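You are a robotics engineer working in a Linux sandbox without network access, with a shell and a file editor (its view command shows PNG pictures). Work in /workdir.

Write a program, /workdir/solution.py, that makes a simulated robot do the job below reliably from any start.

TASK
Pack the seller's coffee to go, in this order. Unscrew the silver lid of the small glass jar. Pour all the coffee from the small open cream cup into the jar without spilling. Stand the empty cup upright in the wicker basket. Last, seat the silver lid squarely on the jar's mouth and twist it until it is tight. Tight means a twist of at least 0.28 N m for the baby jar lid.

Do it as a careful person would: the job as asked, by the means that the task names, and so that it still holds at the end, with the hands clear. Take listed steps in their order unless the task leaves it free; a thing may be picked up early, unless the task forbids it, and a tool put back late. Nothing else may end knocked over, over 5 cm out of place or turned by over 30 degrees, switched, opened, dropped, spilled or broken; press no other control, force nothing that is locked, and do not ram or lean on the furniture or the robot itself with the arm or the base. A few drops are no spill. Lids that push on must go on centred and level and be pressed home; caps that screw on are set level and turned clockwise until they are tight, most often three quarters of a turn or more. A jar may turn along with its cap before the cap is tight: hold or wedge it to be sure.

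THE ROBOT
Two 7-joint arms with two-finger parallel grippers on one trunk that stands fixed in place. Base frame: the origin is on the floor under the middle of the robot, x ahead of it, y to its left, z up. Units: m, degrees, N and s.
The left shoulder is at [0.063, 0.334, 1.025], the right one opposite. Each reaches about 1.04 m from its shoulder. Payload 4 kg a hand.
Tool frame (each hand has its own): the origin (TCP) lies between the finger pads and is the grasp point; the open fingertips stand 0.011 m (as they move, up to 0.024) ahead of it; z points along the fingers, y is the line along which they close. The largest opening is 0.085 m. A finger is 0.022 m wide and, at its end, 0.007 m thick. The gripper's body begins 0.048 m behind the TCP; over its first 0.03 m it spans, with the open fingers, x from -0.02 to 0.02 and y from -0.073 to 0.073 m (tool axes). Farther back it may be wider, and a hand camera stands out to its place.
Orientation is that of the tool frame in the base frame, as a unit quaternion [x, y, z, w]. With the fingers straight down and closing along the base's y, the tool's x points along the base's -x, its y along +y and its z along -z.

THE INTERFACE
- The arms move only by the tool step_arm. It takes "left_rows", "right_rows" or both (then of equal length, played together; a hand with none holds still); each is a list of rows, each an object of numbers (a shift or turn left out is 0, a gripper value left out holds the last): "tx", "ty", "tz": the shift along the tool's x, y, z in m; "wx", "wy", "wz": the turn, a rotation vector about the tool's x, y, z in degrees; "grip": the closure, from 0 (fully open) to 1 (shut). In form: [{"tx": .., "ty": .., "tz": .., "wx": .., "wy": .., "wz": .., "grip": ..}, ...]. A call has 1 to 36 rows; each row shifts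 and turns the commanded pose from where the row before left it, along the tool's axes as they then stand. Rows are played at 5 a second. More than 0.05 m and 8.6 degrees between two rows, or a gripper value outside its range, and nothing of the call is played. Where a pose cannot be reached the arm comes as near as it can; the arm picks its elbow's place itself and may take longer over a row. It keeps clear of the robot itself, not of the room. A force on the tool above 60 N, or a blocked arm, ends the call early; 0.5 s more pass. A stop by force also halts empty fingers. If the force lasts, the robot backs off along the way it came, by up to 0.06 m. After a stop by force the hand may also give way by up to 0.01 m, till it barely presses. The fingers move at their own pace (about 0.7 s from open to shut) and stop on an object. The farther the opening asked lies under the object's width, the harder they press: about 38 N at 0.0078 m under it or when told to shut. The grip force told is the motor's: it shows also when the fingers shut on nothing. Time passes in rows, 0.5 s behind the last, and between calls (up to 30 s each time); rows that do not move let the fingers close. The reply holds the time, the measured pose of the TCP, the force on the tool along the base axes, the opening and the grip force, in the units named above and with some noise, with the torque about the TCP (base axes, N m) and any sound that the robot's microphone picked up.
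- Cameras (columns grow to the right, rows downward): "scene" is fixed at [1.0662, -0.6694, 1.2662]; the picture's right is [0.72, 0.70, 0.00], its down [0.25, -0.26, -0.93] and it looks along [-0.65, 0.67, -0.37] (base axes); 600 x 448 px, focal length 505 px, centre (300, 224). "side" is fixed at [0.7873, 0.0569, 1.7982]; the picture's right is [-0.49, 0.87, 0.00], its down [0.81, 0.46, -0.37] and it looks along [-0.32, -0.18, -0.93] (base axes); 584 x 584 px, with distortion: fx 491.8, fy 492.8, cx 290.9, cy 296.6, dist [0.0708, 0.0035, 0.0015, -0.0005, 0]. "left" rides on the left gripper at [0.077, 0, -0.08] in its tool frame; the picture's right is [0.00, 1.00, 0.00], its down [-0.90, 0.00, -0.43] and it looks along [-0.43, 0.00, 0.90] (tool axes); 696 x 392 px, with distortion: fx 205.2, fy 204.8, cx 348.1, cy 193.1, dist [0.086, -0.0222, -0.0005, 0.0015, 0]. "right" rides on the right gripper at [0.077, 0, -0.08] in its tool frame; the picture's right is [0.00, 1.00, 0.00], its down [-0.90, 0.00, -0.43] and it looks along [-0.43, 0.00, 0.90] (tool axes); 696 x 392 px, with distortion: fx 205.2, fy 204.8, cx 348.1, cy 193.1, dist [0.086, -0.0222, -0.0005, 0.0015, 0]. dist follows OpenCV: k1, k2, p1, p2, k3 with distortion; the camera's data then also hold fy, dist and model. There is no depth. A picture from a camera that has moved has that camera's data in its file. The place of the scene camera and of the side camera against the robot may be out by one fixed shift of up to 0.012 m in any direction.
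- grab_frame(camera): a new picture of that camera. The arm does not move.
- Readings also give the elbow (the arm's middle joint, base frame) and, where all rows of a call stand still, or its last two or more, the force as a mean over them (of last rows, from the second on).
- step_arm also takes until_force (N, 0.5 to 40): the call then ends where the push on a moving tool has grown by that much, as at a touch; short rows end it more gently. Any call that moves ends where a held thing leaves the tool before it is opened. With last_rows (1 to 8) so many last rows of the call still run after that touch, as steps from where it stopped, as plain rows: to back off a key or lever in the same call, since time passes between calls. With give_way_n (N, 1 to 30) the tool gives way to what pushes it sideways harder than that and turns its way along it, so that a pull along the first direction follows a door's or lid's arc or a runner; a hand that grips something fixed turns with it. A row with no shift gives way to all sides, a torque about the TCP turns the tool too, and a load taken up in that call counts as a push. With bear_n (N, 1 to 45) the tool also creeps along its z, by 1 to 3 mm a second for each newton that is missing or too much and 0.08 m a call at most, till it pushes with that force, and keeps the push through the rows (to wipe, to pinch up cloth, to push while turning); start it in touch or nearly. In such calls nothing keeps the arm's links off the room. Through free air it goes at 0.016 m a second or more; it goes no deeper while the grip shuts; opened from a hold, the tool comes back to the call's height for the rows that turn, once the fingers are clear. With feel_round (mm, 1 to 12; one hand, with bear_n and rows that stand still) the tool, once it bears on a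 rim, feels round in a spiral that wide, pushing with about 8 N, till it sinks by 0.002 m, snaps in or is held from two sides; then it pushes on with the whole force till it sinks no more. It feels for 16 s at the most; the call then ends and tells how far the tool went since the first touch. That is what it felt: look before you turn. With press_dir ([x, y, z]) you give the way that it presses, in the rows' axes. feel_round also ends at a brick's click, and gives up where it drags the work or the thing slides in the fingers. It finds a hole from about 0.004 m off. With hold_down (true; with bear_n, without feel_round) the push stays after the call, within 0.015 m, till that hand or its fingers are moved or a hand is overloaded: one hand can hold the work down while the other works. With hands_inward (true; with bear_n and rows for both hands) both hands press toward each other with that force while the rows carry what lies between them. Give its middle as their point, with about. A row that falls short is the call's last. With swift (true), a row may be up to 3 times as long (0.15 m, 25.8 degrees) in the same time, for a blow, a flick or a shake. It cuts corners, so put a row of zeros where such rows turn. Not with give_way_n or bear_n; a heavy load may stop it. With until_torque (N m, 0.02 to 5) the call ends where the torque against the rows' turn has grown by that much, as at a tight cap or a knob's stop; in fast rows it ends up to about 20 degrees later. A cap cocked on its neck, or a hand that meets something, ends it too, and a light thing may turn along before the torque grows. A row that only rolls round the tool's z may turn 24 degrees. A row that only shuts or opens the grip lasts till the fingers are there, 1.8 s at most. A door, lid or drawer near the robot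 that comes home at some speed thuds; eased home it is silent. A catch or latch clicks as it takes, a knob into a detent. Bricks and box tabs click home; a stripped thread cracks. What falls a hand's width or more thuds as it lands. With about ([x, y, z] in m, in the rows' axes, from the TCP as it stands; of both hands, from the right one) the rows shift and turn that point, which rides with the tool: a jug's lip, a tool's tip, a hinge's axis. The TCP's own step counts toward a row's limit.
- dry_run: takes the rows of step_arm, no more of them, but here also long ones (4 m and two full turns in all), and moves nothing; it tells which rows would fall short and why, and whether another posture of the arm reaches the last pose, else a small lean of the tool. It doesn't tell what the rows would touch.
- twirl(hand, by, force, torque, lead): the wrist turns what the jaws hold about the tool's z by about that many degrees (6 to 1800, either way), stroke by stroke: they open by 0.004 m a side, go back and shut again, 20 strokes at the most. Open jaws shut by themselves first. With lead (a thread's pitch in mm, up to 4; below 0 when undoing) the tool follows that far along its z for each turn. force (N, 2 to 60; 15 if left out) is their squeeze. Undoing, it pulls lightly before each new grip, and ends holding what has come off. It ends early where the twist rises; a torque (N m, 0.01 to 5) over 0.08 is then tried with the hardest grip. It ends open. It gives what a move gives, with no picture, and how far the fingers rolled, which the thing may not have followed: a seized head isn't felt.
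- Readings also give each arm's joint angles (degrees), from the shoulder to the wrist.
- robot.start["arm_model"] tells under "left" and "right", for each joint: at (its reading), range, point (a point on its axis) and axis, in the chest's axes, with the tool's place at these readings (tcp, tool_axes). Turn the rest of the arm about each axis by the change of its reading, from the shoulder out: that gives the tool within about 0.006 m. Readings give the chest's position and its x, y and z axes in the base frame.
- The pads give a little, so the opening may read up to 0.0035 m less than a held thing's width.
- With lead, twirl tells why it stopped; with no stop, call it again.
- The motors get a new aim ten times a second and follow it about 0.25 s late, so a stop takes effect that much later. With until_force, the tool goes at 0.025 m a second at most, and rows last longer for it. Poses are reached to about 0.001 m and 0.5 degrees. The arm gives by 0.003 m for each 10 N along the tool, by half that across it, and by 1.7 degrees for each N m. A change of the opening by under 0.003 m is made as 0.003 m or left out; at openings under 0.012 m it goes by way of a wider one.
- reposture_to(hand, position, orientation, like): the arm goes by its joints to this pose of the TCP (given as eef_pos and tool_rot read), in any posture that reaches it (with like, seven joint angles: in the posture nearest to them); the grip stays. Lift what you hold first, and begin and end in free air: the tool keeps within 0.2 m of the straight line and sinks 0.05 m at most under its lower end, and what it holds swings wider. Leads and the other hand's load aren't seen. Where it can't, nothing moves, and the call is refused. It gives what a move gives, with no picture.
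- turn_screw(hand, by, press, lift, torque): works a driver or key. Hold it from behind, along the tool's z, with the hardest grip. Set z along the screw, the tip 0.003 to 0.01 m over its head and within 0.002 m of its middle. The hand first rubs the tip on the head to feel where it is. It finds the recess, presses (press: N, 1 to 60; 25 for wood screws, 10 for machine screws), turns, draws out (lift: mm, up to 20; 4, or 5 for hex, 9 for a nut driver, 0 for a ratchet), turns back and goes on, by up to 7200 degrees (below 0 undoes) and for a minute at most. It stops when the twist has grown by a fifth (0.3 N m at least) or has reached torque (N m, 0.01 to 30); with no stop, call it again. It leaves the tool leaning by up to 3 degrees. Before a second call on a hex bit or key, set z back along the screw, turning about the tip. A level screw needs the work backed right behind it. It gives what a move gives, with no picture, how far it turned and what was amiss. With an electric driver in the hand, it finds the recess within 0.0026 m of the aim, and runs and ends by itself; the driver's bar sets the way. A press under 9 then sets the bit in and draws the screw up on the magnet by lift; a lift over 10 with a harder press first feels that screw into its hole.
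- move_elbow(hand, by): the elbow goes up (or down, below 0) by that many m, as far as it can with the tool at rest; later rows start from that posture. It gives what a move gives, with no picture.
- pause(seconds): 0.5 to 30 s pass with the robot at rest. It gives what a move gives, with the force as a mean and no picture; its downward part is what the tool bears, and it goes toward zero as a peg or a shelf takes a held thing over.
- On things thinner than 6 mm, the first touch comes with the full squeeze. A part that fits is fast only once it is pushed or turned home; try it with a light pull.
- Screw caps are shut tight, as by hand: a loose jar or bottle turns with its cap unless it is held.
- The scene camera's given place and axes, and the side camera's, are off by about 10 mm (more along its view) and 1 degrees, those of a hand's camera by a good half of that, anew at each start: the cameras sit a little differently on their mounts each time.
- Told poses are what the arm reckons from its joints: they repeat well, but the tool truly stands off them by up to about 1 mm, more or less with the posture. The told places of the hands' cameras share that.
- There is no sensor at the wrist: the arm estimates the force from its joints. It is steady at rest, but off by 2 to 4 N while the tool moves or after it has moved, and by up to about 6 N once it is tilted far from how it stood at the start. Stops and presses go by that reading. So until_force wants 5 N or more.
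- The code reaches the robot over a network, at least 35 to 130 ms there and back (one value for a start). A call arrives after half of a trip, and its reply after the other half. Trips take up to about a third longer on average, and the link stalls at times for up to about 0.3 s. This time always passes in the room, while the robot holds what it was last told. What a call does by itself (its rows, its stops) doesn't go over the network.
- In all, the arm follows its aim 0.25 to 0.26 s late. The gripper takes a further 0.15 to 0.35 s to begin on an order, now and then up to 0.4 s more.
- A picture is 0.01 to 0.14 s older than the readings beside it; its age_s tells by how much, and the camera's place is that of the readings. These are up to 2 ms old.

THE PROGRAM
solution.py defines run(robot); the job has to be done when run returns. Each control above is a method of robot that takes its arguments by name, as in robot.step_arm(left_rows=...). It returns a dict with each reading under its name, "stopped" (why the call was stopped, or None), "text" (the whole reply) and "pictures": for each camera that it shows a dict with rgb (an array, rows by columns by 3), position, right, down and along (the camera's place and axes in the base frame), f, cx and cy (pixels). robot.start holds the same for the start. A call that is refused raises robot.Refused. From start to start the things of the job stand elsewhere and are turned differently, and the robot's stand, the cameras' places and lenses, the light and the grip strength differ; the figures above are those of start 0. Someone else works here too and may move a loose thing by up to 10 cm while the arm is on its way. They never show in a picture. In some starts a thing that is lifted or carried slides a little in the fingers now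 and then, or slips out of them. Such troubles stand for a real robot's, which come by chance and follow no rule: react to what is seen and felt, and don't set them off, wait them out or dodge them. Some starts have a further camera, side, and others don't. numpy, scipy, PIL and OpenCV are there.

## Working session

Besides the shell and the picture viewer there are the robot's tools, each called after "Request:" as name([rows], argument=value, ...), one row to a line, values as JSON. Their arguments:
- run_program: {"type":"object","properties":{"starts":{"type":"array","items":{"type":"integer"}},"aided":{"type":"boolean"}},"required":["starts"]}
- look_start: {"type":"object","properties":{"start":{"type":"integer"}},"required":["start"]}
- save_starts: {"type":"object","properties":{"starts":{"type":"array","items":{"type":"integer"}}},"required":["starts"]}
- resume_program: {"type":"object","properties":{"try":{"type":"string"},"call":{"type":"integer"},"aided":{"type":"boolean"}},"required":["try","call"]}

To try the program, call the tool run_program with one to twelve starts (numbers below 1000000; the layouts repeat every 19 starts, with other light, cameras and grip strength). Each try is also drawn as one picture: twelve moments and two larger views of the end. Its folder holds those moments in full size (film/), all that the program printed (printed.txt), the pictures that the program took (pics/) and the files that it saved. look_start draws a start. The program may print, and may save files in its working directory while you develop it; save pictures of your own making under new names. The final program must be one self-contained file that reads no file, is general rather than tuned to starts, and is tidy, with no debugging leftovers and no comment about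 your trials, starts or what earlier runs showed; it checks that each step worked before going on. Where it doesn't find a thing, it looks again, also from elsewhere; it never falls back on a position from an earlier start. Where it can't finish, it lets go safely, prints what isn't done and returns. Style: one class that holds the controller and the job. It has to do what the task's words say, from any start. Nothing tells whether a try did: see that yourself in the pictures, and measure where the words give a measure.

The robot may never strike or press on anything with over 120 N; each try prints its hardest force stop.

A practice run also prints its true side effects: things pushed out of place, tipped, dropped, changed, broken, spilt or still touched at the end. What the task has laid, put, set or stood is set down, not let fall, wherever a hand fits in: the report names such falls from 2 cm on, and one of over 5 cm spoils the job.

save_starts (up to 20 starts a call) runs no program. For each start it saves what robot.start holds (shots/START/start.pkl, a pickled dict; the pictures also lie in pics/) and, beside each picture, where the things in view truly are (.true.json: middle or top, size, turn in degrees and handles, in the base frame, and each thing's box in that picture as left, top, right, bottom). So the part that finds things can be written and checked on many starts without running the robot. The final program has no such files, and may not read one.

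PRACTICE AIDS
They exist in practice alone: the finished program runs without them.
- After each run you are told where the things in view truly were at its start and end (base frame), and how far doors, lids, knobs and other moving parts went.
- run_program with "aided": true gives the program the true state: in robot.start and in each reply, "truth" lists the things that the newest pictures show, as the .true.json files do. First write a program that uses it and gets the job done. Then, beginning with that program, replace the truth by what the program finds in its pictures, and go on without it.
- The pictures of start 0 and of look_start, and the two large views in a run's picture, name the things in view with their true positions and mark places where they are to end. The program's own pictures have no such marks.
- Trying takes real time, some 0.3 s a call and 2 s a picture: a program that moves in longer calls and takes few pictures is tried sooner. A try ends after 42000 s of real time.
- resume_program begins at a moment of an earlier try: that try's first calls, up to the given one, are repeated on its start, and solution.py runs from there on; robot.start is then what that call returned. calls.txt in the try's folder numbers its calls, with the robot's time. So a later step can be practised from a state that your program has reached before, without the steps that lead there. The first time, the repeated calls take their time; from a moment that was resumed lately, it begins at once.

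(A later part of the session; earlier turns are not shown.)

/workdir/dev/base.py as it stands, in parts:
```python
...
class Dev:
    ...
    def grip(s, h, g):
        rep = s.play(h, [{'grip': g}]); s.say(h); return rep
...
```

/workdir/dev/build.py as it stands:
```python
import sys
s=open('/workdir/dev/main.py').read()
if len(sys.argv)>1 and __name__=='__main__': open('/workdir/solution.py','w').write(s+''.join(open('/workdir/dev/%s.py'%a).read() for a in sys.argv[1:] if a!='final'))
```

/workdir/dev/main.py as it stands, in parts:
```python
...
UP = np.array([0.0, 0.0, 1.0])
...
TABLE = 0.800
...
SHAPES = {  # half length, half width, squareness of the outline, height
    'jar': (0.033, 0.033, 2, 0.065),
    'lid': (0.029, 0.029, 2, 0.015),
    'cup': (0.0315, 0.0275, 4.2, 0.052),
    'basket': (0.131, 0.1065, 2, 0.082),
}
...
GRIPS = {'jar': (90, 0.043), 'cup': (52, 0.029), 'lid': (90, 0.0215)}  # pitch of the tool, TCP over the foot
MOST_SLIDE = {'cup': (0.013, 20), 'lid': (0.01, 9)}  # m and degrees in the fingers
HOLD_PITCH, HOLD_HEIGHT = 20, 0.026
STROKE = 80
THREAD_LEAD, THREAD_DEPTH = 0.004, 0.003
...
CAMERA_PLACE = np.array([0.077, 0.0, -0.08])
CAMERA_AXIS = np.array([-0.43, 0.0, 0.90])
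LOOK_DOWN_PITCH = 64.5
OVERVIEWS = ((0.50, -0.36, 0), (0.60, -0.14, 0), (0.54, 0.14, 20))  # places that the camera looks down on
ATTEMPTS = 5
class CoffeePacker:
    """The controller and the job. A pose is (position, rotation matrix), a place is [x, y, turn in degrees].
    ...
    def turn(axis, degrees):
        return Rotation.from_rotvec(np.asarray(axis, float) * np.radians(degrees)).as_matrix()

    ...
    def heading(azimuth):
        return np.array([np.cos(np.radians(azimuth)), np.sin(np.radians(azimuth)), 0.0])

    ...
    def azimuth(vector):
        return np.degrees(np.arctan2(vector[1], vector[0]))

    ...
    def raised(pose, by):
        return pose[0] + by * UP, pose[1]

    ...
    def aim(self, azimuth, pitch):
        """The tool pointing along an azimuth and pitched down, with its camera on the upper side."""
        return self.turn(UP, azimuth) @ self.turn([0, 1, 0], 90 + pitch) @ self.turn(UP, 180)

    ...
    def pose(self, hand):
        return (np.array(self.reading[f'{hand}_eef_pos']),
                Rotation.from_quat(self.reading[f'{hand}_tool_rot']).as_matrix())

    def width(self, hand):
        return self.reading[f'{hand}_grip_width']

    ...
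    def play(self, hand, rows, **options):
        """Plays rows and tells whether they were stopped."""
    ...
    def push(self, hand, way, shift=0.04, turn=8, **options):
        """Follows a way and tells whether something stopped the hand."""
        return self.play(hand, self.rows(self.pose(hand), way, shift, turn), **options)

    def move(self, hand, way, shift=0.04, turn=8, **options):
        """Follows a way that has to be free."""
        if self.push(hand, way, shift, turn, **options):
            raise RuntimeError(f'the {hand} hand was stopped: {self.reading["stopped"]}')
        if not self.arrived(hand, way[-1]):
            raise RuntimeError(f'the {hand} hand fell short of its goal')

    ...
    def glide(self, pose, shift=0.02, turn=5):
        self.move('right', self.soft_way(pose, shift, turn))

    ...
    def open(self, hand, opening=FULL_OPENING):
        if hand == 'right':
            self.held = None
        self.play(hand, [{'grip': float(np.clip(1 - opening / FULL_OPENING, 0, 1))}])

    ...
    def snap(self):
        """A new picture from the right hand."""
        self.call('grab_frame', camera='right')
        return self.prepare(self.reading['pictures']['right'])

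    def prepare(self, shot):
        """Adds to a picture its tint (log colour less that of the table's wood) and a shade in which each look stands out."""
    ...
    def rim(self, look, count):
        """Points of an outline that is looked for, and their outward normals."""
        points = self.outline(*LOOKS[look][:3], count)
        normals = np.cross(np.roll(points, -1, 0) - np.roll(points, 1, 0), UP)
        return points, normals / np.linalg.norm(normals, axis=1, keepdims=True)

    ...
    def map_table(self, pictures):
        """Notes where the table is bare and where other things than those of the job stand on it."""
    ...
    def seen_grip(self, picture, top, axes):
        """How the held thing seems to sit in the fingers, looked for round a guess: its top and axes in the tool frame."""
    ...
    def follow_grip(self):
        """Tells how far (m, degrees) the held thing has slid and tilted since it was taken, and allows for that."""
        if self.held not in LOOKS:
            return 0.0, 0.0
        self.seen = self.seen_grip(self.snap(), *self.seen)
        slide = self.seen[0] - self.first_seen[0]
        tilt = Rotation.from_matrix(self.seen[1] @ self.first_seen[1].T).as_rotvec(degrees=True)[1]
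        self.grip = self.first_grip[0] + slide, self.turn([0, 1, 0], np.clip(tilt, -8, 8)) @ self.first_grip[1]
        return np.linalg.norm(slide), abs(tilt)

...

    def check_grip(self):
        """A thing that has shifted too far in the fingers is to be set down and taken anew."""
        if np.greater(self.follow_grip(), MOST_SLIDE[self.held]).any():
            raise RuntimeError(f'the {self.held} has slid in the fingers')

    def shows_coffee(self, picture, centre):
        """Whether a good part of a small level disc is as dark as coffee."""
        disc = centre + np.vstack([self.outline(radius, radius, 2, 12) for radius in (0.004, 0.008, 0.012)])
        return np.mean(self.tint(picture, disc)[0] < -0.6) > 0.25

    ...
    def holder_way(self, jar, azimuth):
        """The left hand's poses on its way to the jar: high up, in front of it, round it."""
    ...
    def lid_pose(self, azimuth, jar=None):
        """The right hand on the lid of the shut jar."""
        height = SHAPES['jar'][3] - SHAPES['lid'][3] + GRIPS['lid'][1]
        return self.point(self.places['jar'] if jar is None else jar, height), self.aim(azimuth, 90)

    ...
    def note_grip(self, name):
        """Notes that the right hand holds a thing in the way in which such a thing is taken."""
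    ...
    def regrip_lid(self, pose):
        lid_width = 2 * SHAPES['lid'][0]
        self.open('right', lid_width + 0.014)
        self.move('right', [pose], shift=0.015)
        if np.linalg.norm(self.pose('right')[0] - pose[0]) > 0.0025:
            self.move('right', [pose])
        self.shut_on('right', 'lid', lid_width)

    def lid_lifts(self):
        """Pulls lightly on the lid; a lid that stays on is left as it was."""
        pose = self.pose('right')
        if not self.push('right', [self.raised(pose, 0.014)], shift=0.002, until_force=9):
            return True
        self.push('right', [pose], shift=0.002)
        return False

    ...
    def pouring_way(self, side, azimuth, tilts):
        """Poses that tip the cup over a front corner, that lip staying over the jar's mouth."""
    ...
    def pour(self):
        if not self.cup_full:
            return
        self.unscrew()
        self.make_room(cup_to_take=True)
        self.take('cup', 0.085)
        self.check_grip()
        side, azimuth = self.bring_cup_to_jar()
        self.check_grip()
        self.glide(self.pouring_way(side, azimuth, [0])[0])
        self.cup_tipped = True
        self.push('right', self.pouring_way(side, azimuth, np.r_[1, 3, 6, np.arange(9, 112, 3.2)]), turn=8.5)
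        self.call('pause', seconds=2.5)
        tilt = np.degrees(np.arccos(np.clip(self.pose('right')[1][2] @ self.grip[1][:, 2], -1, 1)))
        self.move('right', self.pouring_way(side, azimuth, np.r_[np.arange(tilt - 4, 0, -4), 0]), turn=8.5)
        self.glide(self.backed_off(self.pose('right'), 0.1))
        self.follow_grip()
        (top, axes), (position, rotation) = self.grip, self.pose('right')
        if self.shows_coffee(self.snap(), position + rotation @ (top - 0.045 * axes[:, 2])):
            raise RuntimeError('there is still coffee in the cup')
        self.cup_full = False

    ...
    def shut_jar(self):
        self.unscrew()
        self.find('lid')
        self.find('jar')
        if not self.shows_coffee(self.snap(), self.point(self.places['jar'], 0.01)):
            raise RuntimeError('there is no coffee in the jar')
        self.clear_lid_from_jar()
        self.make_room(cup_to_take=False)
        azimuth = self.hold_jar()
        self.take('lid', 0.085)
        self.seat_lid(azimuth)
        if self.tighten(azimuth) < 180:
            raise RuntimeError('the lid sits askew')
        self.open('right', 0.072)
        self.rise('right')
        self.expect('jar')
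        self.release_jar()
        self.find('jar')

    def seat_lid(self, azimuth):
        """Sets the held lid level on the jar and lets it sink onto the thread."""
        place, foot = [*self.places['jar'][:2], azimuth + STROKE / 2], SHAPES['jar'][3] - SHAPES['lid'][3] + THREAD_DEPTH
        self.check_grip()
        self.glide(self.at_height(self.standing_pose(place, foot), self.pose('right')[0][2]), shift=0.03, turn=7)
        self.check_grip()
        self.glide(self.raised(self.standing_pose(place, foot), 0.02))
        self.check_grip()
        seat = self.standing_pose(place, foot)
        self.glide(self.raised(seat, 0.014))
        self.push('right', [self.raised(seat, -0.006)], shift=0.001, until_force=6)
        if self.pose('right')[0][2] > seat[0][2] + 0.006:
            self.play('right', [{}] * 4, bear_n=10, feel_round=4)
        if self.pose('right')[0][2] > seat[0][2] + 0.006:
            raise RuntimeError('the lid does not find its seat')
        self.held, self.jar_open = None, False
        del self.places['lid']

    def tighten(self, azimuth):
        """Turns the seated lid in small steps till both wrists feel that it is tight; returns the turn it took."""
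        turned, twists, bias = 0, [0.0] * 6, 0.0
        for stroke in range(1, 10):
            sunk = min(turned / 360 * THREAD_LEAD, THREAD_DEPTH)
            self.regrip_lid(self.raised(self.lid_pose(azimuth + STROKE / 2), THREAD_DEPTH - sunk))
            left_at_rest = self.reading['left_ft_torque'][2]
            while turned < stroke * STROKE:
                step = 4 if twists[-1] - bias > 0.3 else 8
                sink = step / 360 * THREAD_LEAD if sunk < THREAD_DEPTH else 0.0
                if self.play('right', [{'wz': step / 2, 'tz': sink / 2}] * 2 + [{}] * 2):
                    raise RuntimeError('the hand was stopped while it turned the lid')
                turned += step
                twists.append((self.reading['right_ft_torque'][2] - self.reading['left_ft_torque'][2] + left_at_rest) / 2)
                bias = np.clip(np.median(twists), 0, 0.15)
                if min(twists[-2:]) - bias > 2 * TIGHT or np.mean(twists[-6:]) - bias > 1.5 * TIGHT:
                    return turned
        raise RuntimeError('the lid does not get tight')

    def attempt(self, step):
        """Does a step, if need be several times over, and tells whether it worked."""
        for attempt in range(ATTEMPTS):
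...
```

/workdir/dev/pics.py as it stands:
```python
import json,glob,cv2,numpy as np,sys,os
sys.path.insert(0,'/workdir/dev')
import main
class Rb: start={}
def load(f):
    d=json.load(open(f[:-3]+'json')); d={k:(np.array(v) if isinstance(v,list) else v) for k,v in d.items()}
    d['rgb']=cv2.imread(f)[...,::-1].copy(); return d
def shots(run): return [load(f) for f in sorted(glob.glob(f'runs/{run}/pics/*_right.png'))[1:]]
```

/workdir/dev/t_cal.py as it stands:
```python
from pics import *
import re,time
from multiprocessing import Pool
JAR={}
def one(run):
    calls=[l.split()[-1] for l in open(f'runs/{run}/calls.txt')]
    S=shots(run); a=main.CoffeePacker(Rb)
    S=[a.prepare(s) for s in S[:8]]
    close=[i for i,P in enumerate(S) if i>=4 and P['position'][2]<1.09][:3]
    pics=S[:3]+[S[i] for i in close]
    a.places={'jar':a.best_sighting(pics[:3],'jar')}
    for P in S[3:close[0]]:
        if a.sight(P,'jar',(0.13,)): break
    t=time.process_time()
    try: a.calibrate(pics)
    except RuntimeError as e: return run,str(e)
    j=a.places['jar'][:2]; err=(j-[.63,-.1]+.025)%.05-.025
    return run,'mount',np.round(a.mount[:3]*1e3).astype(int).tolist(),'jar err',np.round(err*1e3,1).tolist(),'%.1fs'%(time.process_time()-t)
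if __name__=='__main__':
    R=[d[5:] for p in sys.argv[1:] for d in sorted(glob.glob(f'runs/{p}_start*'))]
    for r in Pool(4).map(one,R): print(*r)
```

```bash
cd /workdir && sed 's/S=\[a.prepare(s) for s in S\[:8\]\]/S=[a.prepare(s) for s in S[:8]]; rng=np.random.default_rng(int(run[9:])); off=rng.normal(0,[.008,.008,.011]); [P.update(position=P["position"]+P["axes"]@off) for P in S]/' dev/t_cal.py > dev/t_cal2.py && python3 dev/t_cal2.py 020 027 | cut -c5- | paste - - ; python3 - <<'E'
import sys; sys.path.insert(0,'dev')
from pics import *
import pickle
from scipy.spatial.transform import Rotation as R
sh=pickle.load(open('runs/028_start119/shots.pkl','rb')); s=[x for x in sh if 'seat_lid' in x['tag']][-1]
a=main.CoffeePacker(Rb); a.mount=s['mount']; a.wood=s['wood']; a.held='lid'
C=R.from_quat(s['state']['right_tool_rot']).as_matrix(); P=a.prepare(s['pic']); Rc=C.T@P['axes']; tc=C.T@(P['position']-s['state']['right_eef_pos'])
def use(f):
    P=a.prepare(load(f)); Rt=P['axes']@Rc.T; a.reading={'right_eef_pos':P['position']-Rt@tc,'right_tool_rot':R.from_matrix(Rt).as_quat()}; return P,Rt
fs=[f'runs/027_start119/pics/{n}_right.png' for n in ('158','160','163','165')]+sorted(glob.glob('runs/029_start119/pics/*right.png'))[-1:]
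P,Rt=use(fs[0]); g=(-0.0065*Rt[2],Rt.T@a.turn(main.UP,a.azimuth(Rt[:,0]))); first=seen=a.seen_grip(P,*g); print(np.round(first[0]*1e3,1))
for f in fs[1:]:
    P,Rt=use(f); seen=a.seen_grip(P,*seen); print(f[-13:-10],np.round((seen[0]-first[0])*1e3,1),np.round(R.from_matrix(seen[1]@first[1].T).as_rotvec(degrees=True),1))
E
```

```text
start78 mount [-9, -3, -2] jar err [1.3, -0.1] 1.7s	start79 mount [-4, 8, -5] jar err [-1.2, -0.1] 1.7s
start80 mount [-7, 9, 8] jar err [-0.5, -2.1] 1.5s	start81 mount [0, -2, 6] jar err [0.6, -0.8] 1.8s
start82 mount [-15, -6, -18] jar err [0.9, -0.3] 1.6s	start83 mount [14, 7, 2] jar err [0.4, 0.7] 1.6s
start84 mount [11, -3, 23] jar err [0.8, 1.1] 1.7s	start85 mount [-9, 9, 13] jar err [1.0, -0.9] 1.5s
start86 mount [13, 1, -11] jar err [-0.2, -0.1] 1.7s	start87 mount [-2, -1, -5] jar err [0.3, -0.0] 1.7s
start88 mount [3, 4, 7] jar err [-0.9, -0.7] 1.8s	start91 mount [-1, -6, 22] jar err [1.3, -0.4] 1.8s
start112 mount [12, -8, 2] jar err [0.7, -0.5] 1.7s	start113 mount [-14, -5, -2] jar err [1.1, 0.1] 1.6s
start114 mount [13, 0, 28] jar err [0.2, -0.2] 1.6s	start115 mount [-11, 14, 9] jar err [0.7, -0.1] 1.7s
start116 mount [11, -1, -27] jar err [1.0, 0.2] 1.7s	start117 mount [-3, -6, 14] jar err [0.8, 0.5] 1.6s
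start118 mount [-2, -9, 4] jar err [0.5, -0.0] 1.7s	start119 mount [3, -11, 2] jar err [-0.6, 0.3] 1.5s
start120 mount [-2, -8, -3] jar err [1.0, 0.1] 1.5s	start121 mount [0, 5, 1] jar err [-0.1, -0.6] 1.6s
start122 mount [15, 8, 0] jar err [0.9, -0.5] 1.7s	start123 mount [5, 5, -13] jar err [0.4, -0.9] 1.4s
[ 0.2 -0.   7.2]
160 [-0.7 -0.   1.5] [-0.  -0.5  0. ]
163 [-2.  0.  2.] [-0.  -0.9  0. ]
165 [-1.8 -0.1  1.6] [-0.  -0.7  0. ]
170 [-0.8  0.1  0.5] [  0. -11.  -0.]
```

```bash
cd /workdir && python3 - <<'E'
p='dev/main.py'; s=open(p).read()
def rep(a,b):
    global s
    assert s.count(a)==1,(s.count(a),a); s=s.replace(a,b)
rep("""        slide = self.seen[0] - self.first_seen[0]
""","""        slide = (self.seen[0] - self.first_seen[0]) * [1, 0, 1]
        sight_line = (self.seen[0] - CAMERA_PLACE) / np.linalg.norm(self.seen[0] - CAMERA_PLACE)
        if np.linalg.norm(slide) < DEPTH_DOUBT:
            slide -= (slide @ sight_line) * sight_line
""")
rep("""CAMERA_AXIS = np.array([-0.43, 0.0, 0.90])
""","""CAMERA_AXIS = np.array([-0.43, 0.0, 0.90])
DEPTH_DOUBT = 0.0045  # how far the camera may misjudge the distance of a held thing
""")
rep("""    def check_grip(self):
""","""    def held_tilt(self):
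        \"\"\"How far (degrees) the held thing leans from the upright.\"\"\"
        return np.degrees(np.arccos(np.clip(self.pose('right')[1][2] @ self.grip[1][:, 2], -1, 1)))

    def check_grip(self):
""")
rep("""        tilt = np.degrees(np.arccos(np.clip(self.pose('right')[1][2] @ self.grip[1][:, 2], -1, 1)))
        self.move('right', self.pouring_way(side, azimuth, np.r_[np.arange(tilt - 4, 0, -4), 0]), turn=8.5)
""","""        self.move('right', self.pouring_way(side, azimuth, np.r_[np.arange(self.held_tilt() - 4, 0, -4), 0]), turn=8.5)
""")
rep("""        if self.pose('right')[0][2] > seat[0][2] + 0.006:
            self.play('right', [{}] * 4, bear_n=10, feel_round=4)
        if self.pose('right')[0][2] > seat[0][2] + 0.006:
            raise RuntimeError('the lid does not find its seat')
        self.held, self.jar_open = None, False
        del self.places['lid']
""","""        for _ in range(3):
            if self.lid_is_down(seat):
                return
            self.play('right', [{}] * 4, bear_n=10, feel_round=4)
        if not self.lid_is_down(seat):
            raise RuntimeError('the lid does not find its seat')

    def lid_is_down(self, seat):
        \"\"\"Whether the held lid has sunk over the jar's neck all round, so that no side of it rides on the rim.\"\"\"
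        self.follow_grip()
        return self.pose('right')[0][2] - seat[0][2] + SHAPES['lid'][0] * np.radians(self.held_tilt()) < 0.0055
""")
rep("""        self.seat_lid(azimuth)
""","""        self.seat_lid(azimuth)
        self.held, self.jar_open = None, False
        del self.places['lid']
""")
open(p,'w').write(s)
E
cat > dev/e_seat.py <<'E'

import pickle
class Seat(CoffeePacker):
    def lid_is_down(s, seat):
        ok = super().lid_is_down(seat)
        t = {x['name']: x for x in s.reading['truth']}; l = t['baby jar lid']
        print('   z%+.1f tilt %.0f -> %s | true dz %.0f tilt %s  t=%.0f' % ((s.pose('right')[0][2] - seat[0][2]) * 1e3, s.held_tilt(), ok, (l['centre'][2] - .8605) * 1e3, l['tilt'], s.reading['t']), end=';')
        return ok
def run(robot):
    sh = pickle.load(open('/workdir/runs/028_start119/shots.pkl', 'rb')); s = [x for x in sh if 'seat_lid' in x['tag']][-1]
    a = Seat(robot); a.mount, a.wood, a.places, a.held = s['mount'], s['wood'], dict(s['places']), 'lid'; a.held_width = a.width('right'); a.jar_open = True
    R = a.aim(30, 90); az = a.azimuth(a.pose('right')[1][:, 0]) - STROKE / 2
    a.first_grip = a.grip = (-0.0065 * R[2], R.T @ a.turn(UP, 30)); a.first_seen = a.seen = (a.grip[0] + [0.0002, 0, 0.0007], a.grip[1])
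    jar = np.array([0.6282, -0.099, 0]); a.places['jar'] = jar
    seat = a.raised(a.lid_pose(az + 40), 0.003)
    for _ in range(4):
        if a.lid_is_down(seat): break
        a.play('right', [{}] * 4, bear_n=10, feel_round=4)
    for dx, dy in OFFSETS:
        a.places['jar'] = jar
        a.regrip_lid(seat); a.note_grip('lid'); a.glide(a.raised(seat, 0.025))
        a.places['jar'] = jar + dx / 1e3 * a.heading(az + 40) + dy / 1e3 * a.heading(az + 130)
        print('\noffset', dx, dy, end=':')
        try: a.seat_lid(az)
        except RuntimeError as e:
            print(e); a.glide(a.raised(a.pose('right'), 0.015)); a.places['jar'] = jar; a.follow_grip()
            a.glide(a.raised(seat, 0.016)); a.push('right', [a.raised(seat, -0.004)], shift=0.001, until_force=10); a.lid_is_down(seat)
OFFSETS = [(2.5, 0), (-2.5, 0), (3.5, 0), (-3.5, 0), (2, 2), (-2, -2), (0, 3), (5, 0), (-5, 0), (3, -3)]
E
python3 dev/build.py e_seat
```

```text
(no output)
```

Request:
resume_program(try="027_start119", call=138, aided=true)

```text
start 119: the program ran to its end; ended at 521 s after 156 calls; force stops 0; side effects: jar is still touched; jar/cap is still touched; picture: runs/030_start119/film.png
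truly, at the start (base frame, m): baby jar middle [0.63, -0.1, 0.831], turned 180.0 degrees; snack cup middle [0.644, -0.328, 0.826], turned 124.0 degrees; wicker basket top [0.565, 0.219, 0.807], turned 68.0 degrees; wicker basket middle [0.565, 0.219, 0.841], turned 68.0 degrees; baby jar lid middle [0.63, -0.1, 0.858], turned 180.0 degrees; scale power switch middle [0.764, 0.102, 0.822], slid to 0.0 (shut 0.0, open 0.008)
truly, at the end (base frame, m): baby jar middle [0.622, -0.1, 0.831], turned -174.0 degrees; snack cup middle [0.561, 0.217, 0.833], turned 153.0 degrees; wicker basket top [0.565, 0.219, 0.807], turned 68.0 degrees; baby jar lid middle [0.622, -0.1, 0.861], turned 129.0 degrees; pepper-labeled shaker flap middle [0.766, -0.128, 0.865], turned to -0.0 degrees (shut 0.0, open 120.0); kitchen scale tare button middle [0.764, -0.02, 0.819], slid to -0.0 (shut 0.0, open 0.002); pepper-labeled shaker middle [0.79, -0.13, 0.83], turned 175.0 degrees; pepper-labeled shaker top middle [0.79, -0.13, 0.858], turned 175.0 degrees; salt-labeled shaker flap middle [0.77, -0.217, 0.865], turned to -0.0 degrees (shut 0.0, open 120.0); salt-labeled shaker middle [0.79, -0.215, 0.83], turned -176.0 degrees; salt-labeled shaker top middle [0.79, -0.215, 0.858], turned -176.0 degrees; scale power switch middle [0.764, 0.102, 0.822], slid to 0.0 (shut 0.0, open 0.008); kitchen scale middle [0.85, 0.035, 0.809], turned -90.0 degrees; wicker basket middle [0.565, 0.219, 0.841], turned 68.0 degrees; serving bowl middle [0.81, -0.365, 0.83], turned 180.0 degrees; coin middle [0.76, 0.2, 0.801], turned 180.0 degrees
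truly, parts that move: scale power switch slides from 0 (shut) to 8 (open) mm: 0 at the start, 0 to 0 on the way, 0 at the end; pepper-labeled shaker flap turns from 0 (shut) to 120 (open) degrees: -0 at the start, -0 to -0 on the way, -0 at the end; kitchen scale tare button slides from 0 (shut) to 2 (open) mm: -0 at the start, -0 to -0 on the way, -0 at the end; salt-labeled shaker flap turns from 0 (shut) to 120 (open) degrees: -0 at the start, -0 to -0 on the way, -0 at the end
   z+3.5 tilt 9 -> False | true dz 4 tilt 11  t=274;   z-0.7 tilt 3 -> True | true dz 0 tilt 0  t=292;
offset 2.5 0:   z+8.9 tilt 0 -> False | true dz 8 tilt 1  t=306;   z+3.4 tilt 7 -> False | true dz 3 tilt 8  t=312;   z+0.2 tilt 0 -> True | true dz 0 tilt 0  t=329;
offset -2.5 0:   z-0.0 tilt 3 -> True | true dz 1 tilt 2  t=345;
offset 3.5 0:   z+8.6 tilt 0 -> False | true dz 9 tilt 2  t=357;   z+2.0 tilt 9 -> False | true dz 4 tilt 11  t=374;   z+1.7 tilt 7 -> True | true dz 4 tilt 10  t=383;
offset -3.5 0:   z+8.9 tilt 0 -> False | true dz 9 tilt 1  t=397;   z-0.1 tilt 1 -> True | true dz 0 tilt 0  t=402;
offset 2 2:   z+8.9 tilt 0 -> False | true dz 8 tilt 1  t=414;   z+0.3 tilt 0 -> True | true dz 0 tilt 0  t=420;
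offset -2 -2:   z+9.6 tilt 0 -> False | true dz 9 tilt 0  t=432;   z+0.8 tilt 0 -> True | true dz 0 tilt 0  t=438;
offset 0 3:   z+0.7 tilt 0 -> True | true dz 0 tilt 0  t=452;
offset 5 0:   z+9.7 tilt 0 -> False | true dz 8 tilt 1  t=465;   z+2.4 tilt 3 -> True | true dz 1 tilt 4  t=478;
offset -5 0:   z+9.1 tilt 0 -> False | true dz 9 tilt 1  t=491;   z+0.5 tilt 1 -> True | true dz 0 tilt 0  t=498;
offset 3 -3:   z+9.0 tilt 1 -> False | true dz 9 tilt 1  t=510;   z+0.5 tilt 0 -> True | true dz 0 tilt 0  t=521;
```

```bash
cd /workdir && python3 - <<'E'
p='dev/main.py'; s=open(p).read()
def rep(a,b):
    global s
    assert s.count(a)==1,(s.count(a),a); s=s.replace(a,b)
rep("""# m and degrees in the fingers
""","""# m and degrees in the fingers
MOST_LEAN = {'cup': 8, 'lid': 15}  # degrees by which the hand makes up for a tilt in the fingers
""")
rep("""        self.grip = self.first_grip[0] + slide, self.turn([0, 1, 0], np.clip(tilt, -8, 8)) @ self.first_grip[1]
""","""        lean = np.clip(tilt, -MOST_LEAN[self.held], MOST_LEAN[self.held])
        self.grip = self.first_grip[0] + slide, self.turn([0, 1, 0], lean) @ self.first_grip[1]
""")
rep("""    def held_tilt(self):
""","""    def held_top(self):
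        position, rotation = self.pose('right')
        return position + rotation @ self.grip[0]

    def held_tilt(self):
""")
rep("""        (top, axes), (position, rotation) = self.grip, self.pose('right')
        if self.shows_coffee(self.snap(), position + rotation @ (top - 0.045 * axes[:, 2])):
""","""        if self.shows_coffee(self.snap(), self.held_top() - 0.045 * self.pose('right')[1] @ self.grip[1][:, 2]):
""")
a=s.index("        for _ in range(3):\n            if self.lid_is_down(seat)"); b=s.index("    def tighten(")
s=s[:a]+'''        for attempt in range(4):
            if attempt > 0:
                self.play('right', [{}] * 4, bear_n=10, feel_round=4)
            self.follow_grip()
            highest = self.held_top()[2] + SHAPES['lid'][0] * np.radians(self.held_tilt())
            if highest < TABLE + foot + SHAPES['lid'][3] + 0.0055:
                break
        else:
            raise RuntimeError('the lid does not find its seat')
        self.places['jar'] = np.r_[self.held_top()[:2], 0]
        self.held, self.jar_open = None, False
        del self.places['lid']

'''+s[b:]
rep("""        self.seat_lid(azimuth)
        self.held, self.jar_open = None, False
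        del self.places['lid']
""","""        self.seat_lid(azimuth)
""")
rep("""Sets the held lid level on the jar and lets it sink onto the thread.""","""Sets the held lid level on the jar and feels round till no side of it rides on the rim.""")
rep("""                    return turned
""","""                    return turned
            if stroke == 1 and self.lid_lifts():
                self.note_grip('lid')
                raise RuntimeError('the lid has not caught its thread')
""")
open(p,'w').write(s)
E
cat > dev/e_seat2.py <<'E'

def run(robot):
    sh = pickle.load(open('/workdir/runs/028_start119/shots.pkl', 'rb')); s = [x for x in sh if 'seat_lid' in x['tag']][-1]
    a = Spy(robot); first = next(x for x in sh if not x['tag'].startswith('survey'))
    a.mount, a.wood, a.places = s['mount'], s['wood'], dict(first['places'])
    a.map_table([a.prepare(x['pic']) for x in sh if x['tag'] == 'survey>snap'])
    a.places = dict(s['places']); del a.places['lid']; a.cup_full, a.cup_tipped, a.lid_loosened = False, True, True
    az = a.azimuth(a.pose('right')[1][:, 0]) - STROKE / 2; az = round(az, -1); a.holder = a.holder_way(a.places['jar'], az)
    todo = [lambda: a.tighten(az)]
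    print(a.attempt(lambda: (todo.pop() if todo else a.shut_jar)()), a.slid)
E
python3 dev/build.py spy e_seat2
```

```text
(no output)
```

Request:
resume_program(try="027_start119", call=138, aided=true)

```text
start 119: the program ran to its end; ended at 477 s after 134 calls; force stops 0; side effects: none; picture: runs/031_start119/film.png
truly, at the start (base frame, m): baby jar middle [0.63, -0.1, 0.831], turned 180.0 degrees; snack cup middle [0.644, -0.328, 0.826], turned 124.0 degrees; wicker basket top [0.565, 0.219, 0.807], turned 68.0 degrees; wicker basket middle [0.565, 0.219, 0.841], turned 68.0 degrees; baby jar lid middle [0.63, -0.1, 0.858], turned 180.0 degrees; scale power switch middle [0.764, 0.102, 0.822], slid to 0.0 (shut 0.0, open 0.008)
truly, at the end (base frame, m): baby jar middle [0.629, -0.101, 0.831], turned -175.0 degrees; snack cup middle [0.561, 0.217, 0.833], turned 153.0 degrees; wicker basket top [0.565, 0.219, 0.807], turned 68.0 degrees; baby jar lid middle [0.629, -0.101, 0.858], turned -112.0 degrees; pepper-labeled shaker flap middle [0.766, -0.128, 0.865], turned to -0.0 degrees (shut 0.0, open 120.0); salt-labeled shaker flap middle [0.77, -0.217, 0.865], turned to -0.0 degrees (shut 0.0, open 120.0); pepper-labeled shaker top middle [0.79, -0.13, 0.858], turned 175.0 degrees; pepper-labeled shaker middle [0.79, -0.13, 0.83], turned 175.0 degrees; kitchen scale tare button middle [0.764, -0.02, 0.819], slid to -0.0 (shut 0.0, open 0.002); salt-labeled shaker top middle [0.79, -0.215, 0.858], turned -176.0 degrees; salt-labeled shaker middle [0.79, -0.215, 0.83], turned -176.0 degrees; scale power switch middle [0.764, 0.102, 0.822], slid to 0.0 (shut 0.0, open 0.008); kitchen scale middle [0.85, 0.035, 0.809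], turned -90.0 degrees; wicker basket middle [0.565, 0.219, 0.841], turned 68.0 degrees; serving bowl middle [0.81, -0.365, 0.83], turned 180.0 degrees; coin middle [0.76, 0.2, 0.801], turned 180.0 degrees
truly, parts that move: scale power switch slides from 0 (shut) to 8 (open) mm: 0 at the start, 0 to 0 on the way, 0 at the end; pepper-labeled shaker flap turns from 0 (shut) to 120 (open) degrees: -0 at the start, -0 to -0 on the way, -0 at the end; kitchen scale tare button slides from 0 (shut) to 2 (open) mm: -0 at the start, -0 to -0 on the way, -0 at the end; salt-labeled shaker flap turns from 0 (shut) to 120 (open) degrees: -0 at the start, -0 to -0 on the way, -0 at the end
Trouble: the lid has not caught its thread.
  at call 15
74 <lambda>>shut_jar>seat_lid the right tool went since the first touch: [-0.0016, -0.001, -0.0086] / stopped in row 4 (right hand): it sank
turn 280
True ['l0/3', 'l6/2', 'l0/2', 'l0/1', 'l0/0', 'l1/0', 'l1/1']
```

```bash
cd /workdir && cp dev/main.py dev/main_v7.py; grep -E "lid_lifts|seat_lid|in hand" runs/031_start119/log.txt | cut -c1-175; python3 dev/build.py spy
```

```text
14 294.3 <lambda>><lambda>>tighten>tighten>lid_lifts r [0.6277, -0.0993, 0.888] q [33, 50, 24, 61, -19, 72, -61] F [0.9, 1.6, -1.2] Tz -0.06 0.3 w 0.0583 33.0 
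   in hand lid 17 [0.1 0.  0.1] tilt 2.9
   in hand lid 20 [-2.7  0.   5.2] tilt 1.7
   in hand lid 66 [0.1 0.  0.1] tilt 1.8
67 374.2 <lambda>>shut_jar>seat_lid>glide r [0.627, -0.0994, 0.9048] q [25, 47, 6, 62, -5, 70, 11] F [1.0, 0.3, 0.6] Tz 0.07 0.29 w 0.0572 32.4 
   in hand lid 68 [-0.1 -0.  -0.1] tilt 0.5
69 375.6 <lambda>>shut_jar>seat_lid>glide r [0.6277, -0.0983, 0.8948] q [25, 48, 6, 61, -5, 71, 11] F [0.3, 0.2, 0.7] Tz 0.1 0.29 w 0.0572 32.2 
   in hand lid 70 [-0.4  0.  -0.3] tilt 0.3
71 376.9 <lambda>>shut_jar>seat_lid>glide r [0.6286, -0.0987, 0.8884] q [25, 49, 6, 61, -5, 71, 11] F [0.9, 0.5, 1.3] Tz 0.03 0.3 w 0.0572 32.8 
72 379.6 <lambda>>shut_jar>seat_lid r [0.6289, -0.0982, 0.8835] q [25, 49, 6, 61, -5, 70, 11] F [1.2, 1.1, 2.4] Tz 0.08 0.28 w 0.0572 32.6 stopped in row 10 (right hand): the 
   in hand lid 73 [-0.5  0.  -0.5] tilt 0.3
74 384.7 <lambda>>shut_jar>seat_lid r [0.6276, -0.0992, 0.8749] q [25, 49, 6, 62, -5, 69, 11] F [0.5, 1.6, 1.3] Tz 0.12 0.24 w 0.0572 32.2 the right tool went since the first 
   in hand lid 75 [-0.4  0.  -0.3] tilt 0.8
89 405.2 <lambda>>shut_jar>tighten>tighten>lid_lifts r [0.628, -0.1, 0.8791] q [33, 50, 24, 62, -19, 71, -60] F [0.3, 0.3, -2.1] Tz -0.02 0.28 w 0.0572 32.9 stopped in row 7 (
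90 406.4 <lambda>>shut_jar>tighten>tighten>lid_lifts r [0.6273, -0.1, 0.8769] q [32, 50, 24, 62, -19, 71, -60] F [1.5, -0.1, 4.7] Tz 0.05 0.25 w 0.0572 32.8 
```

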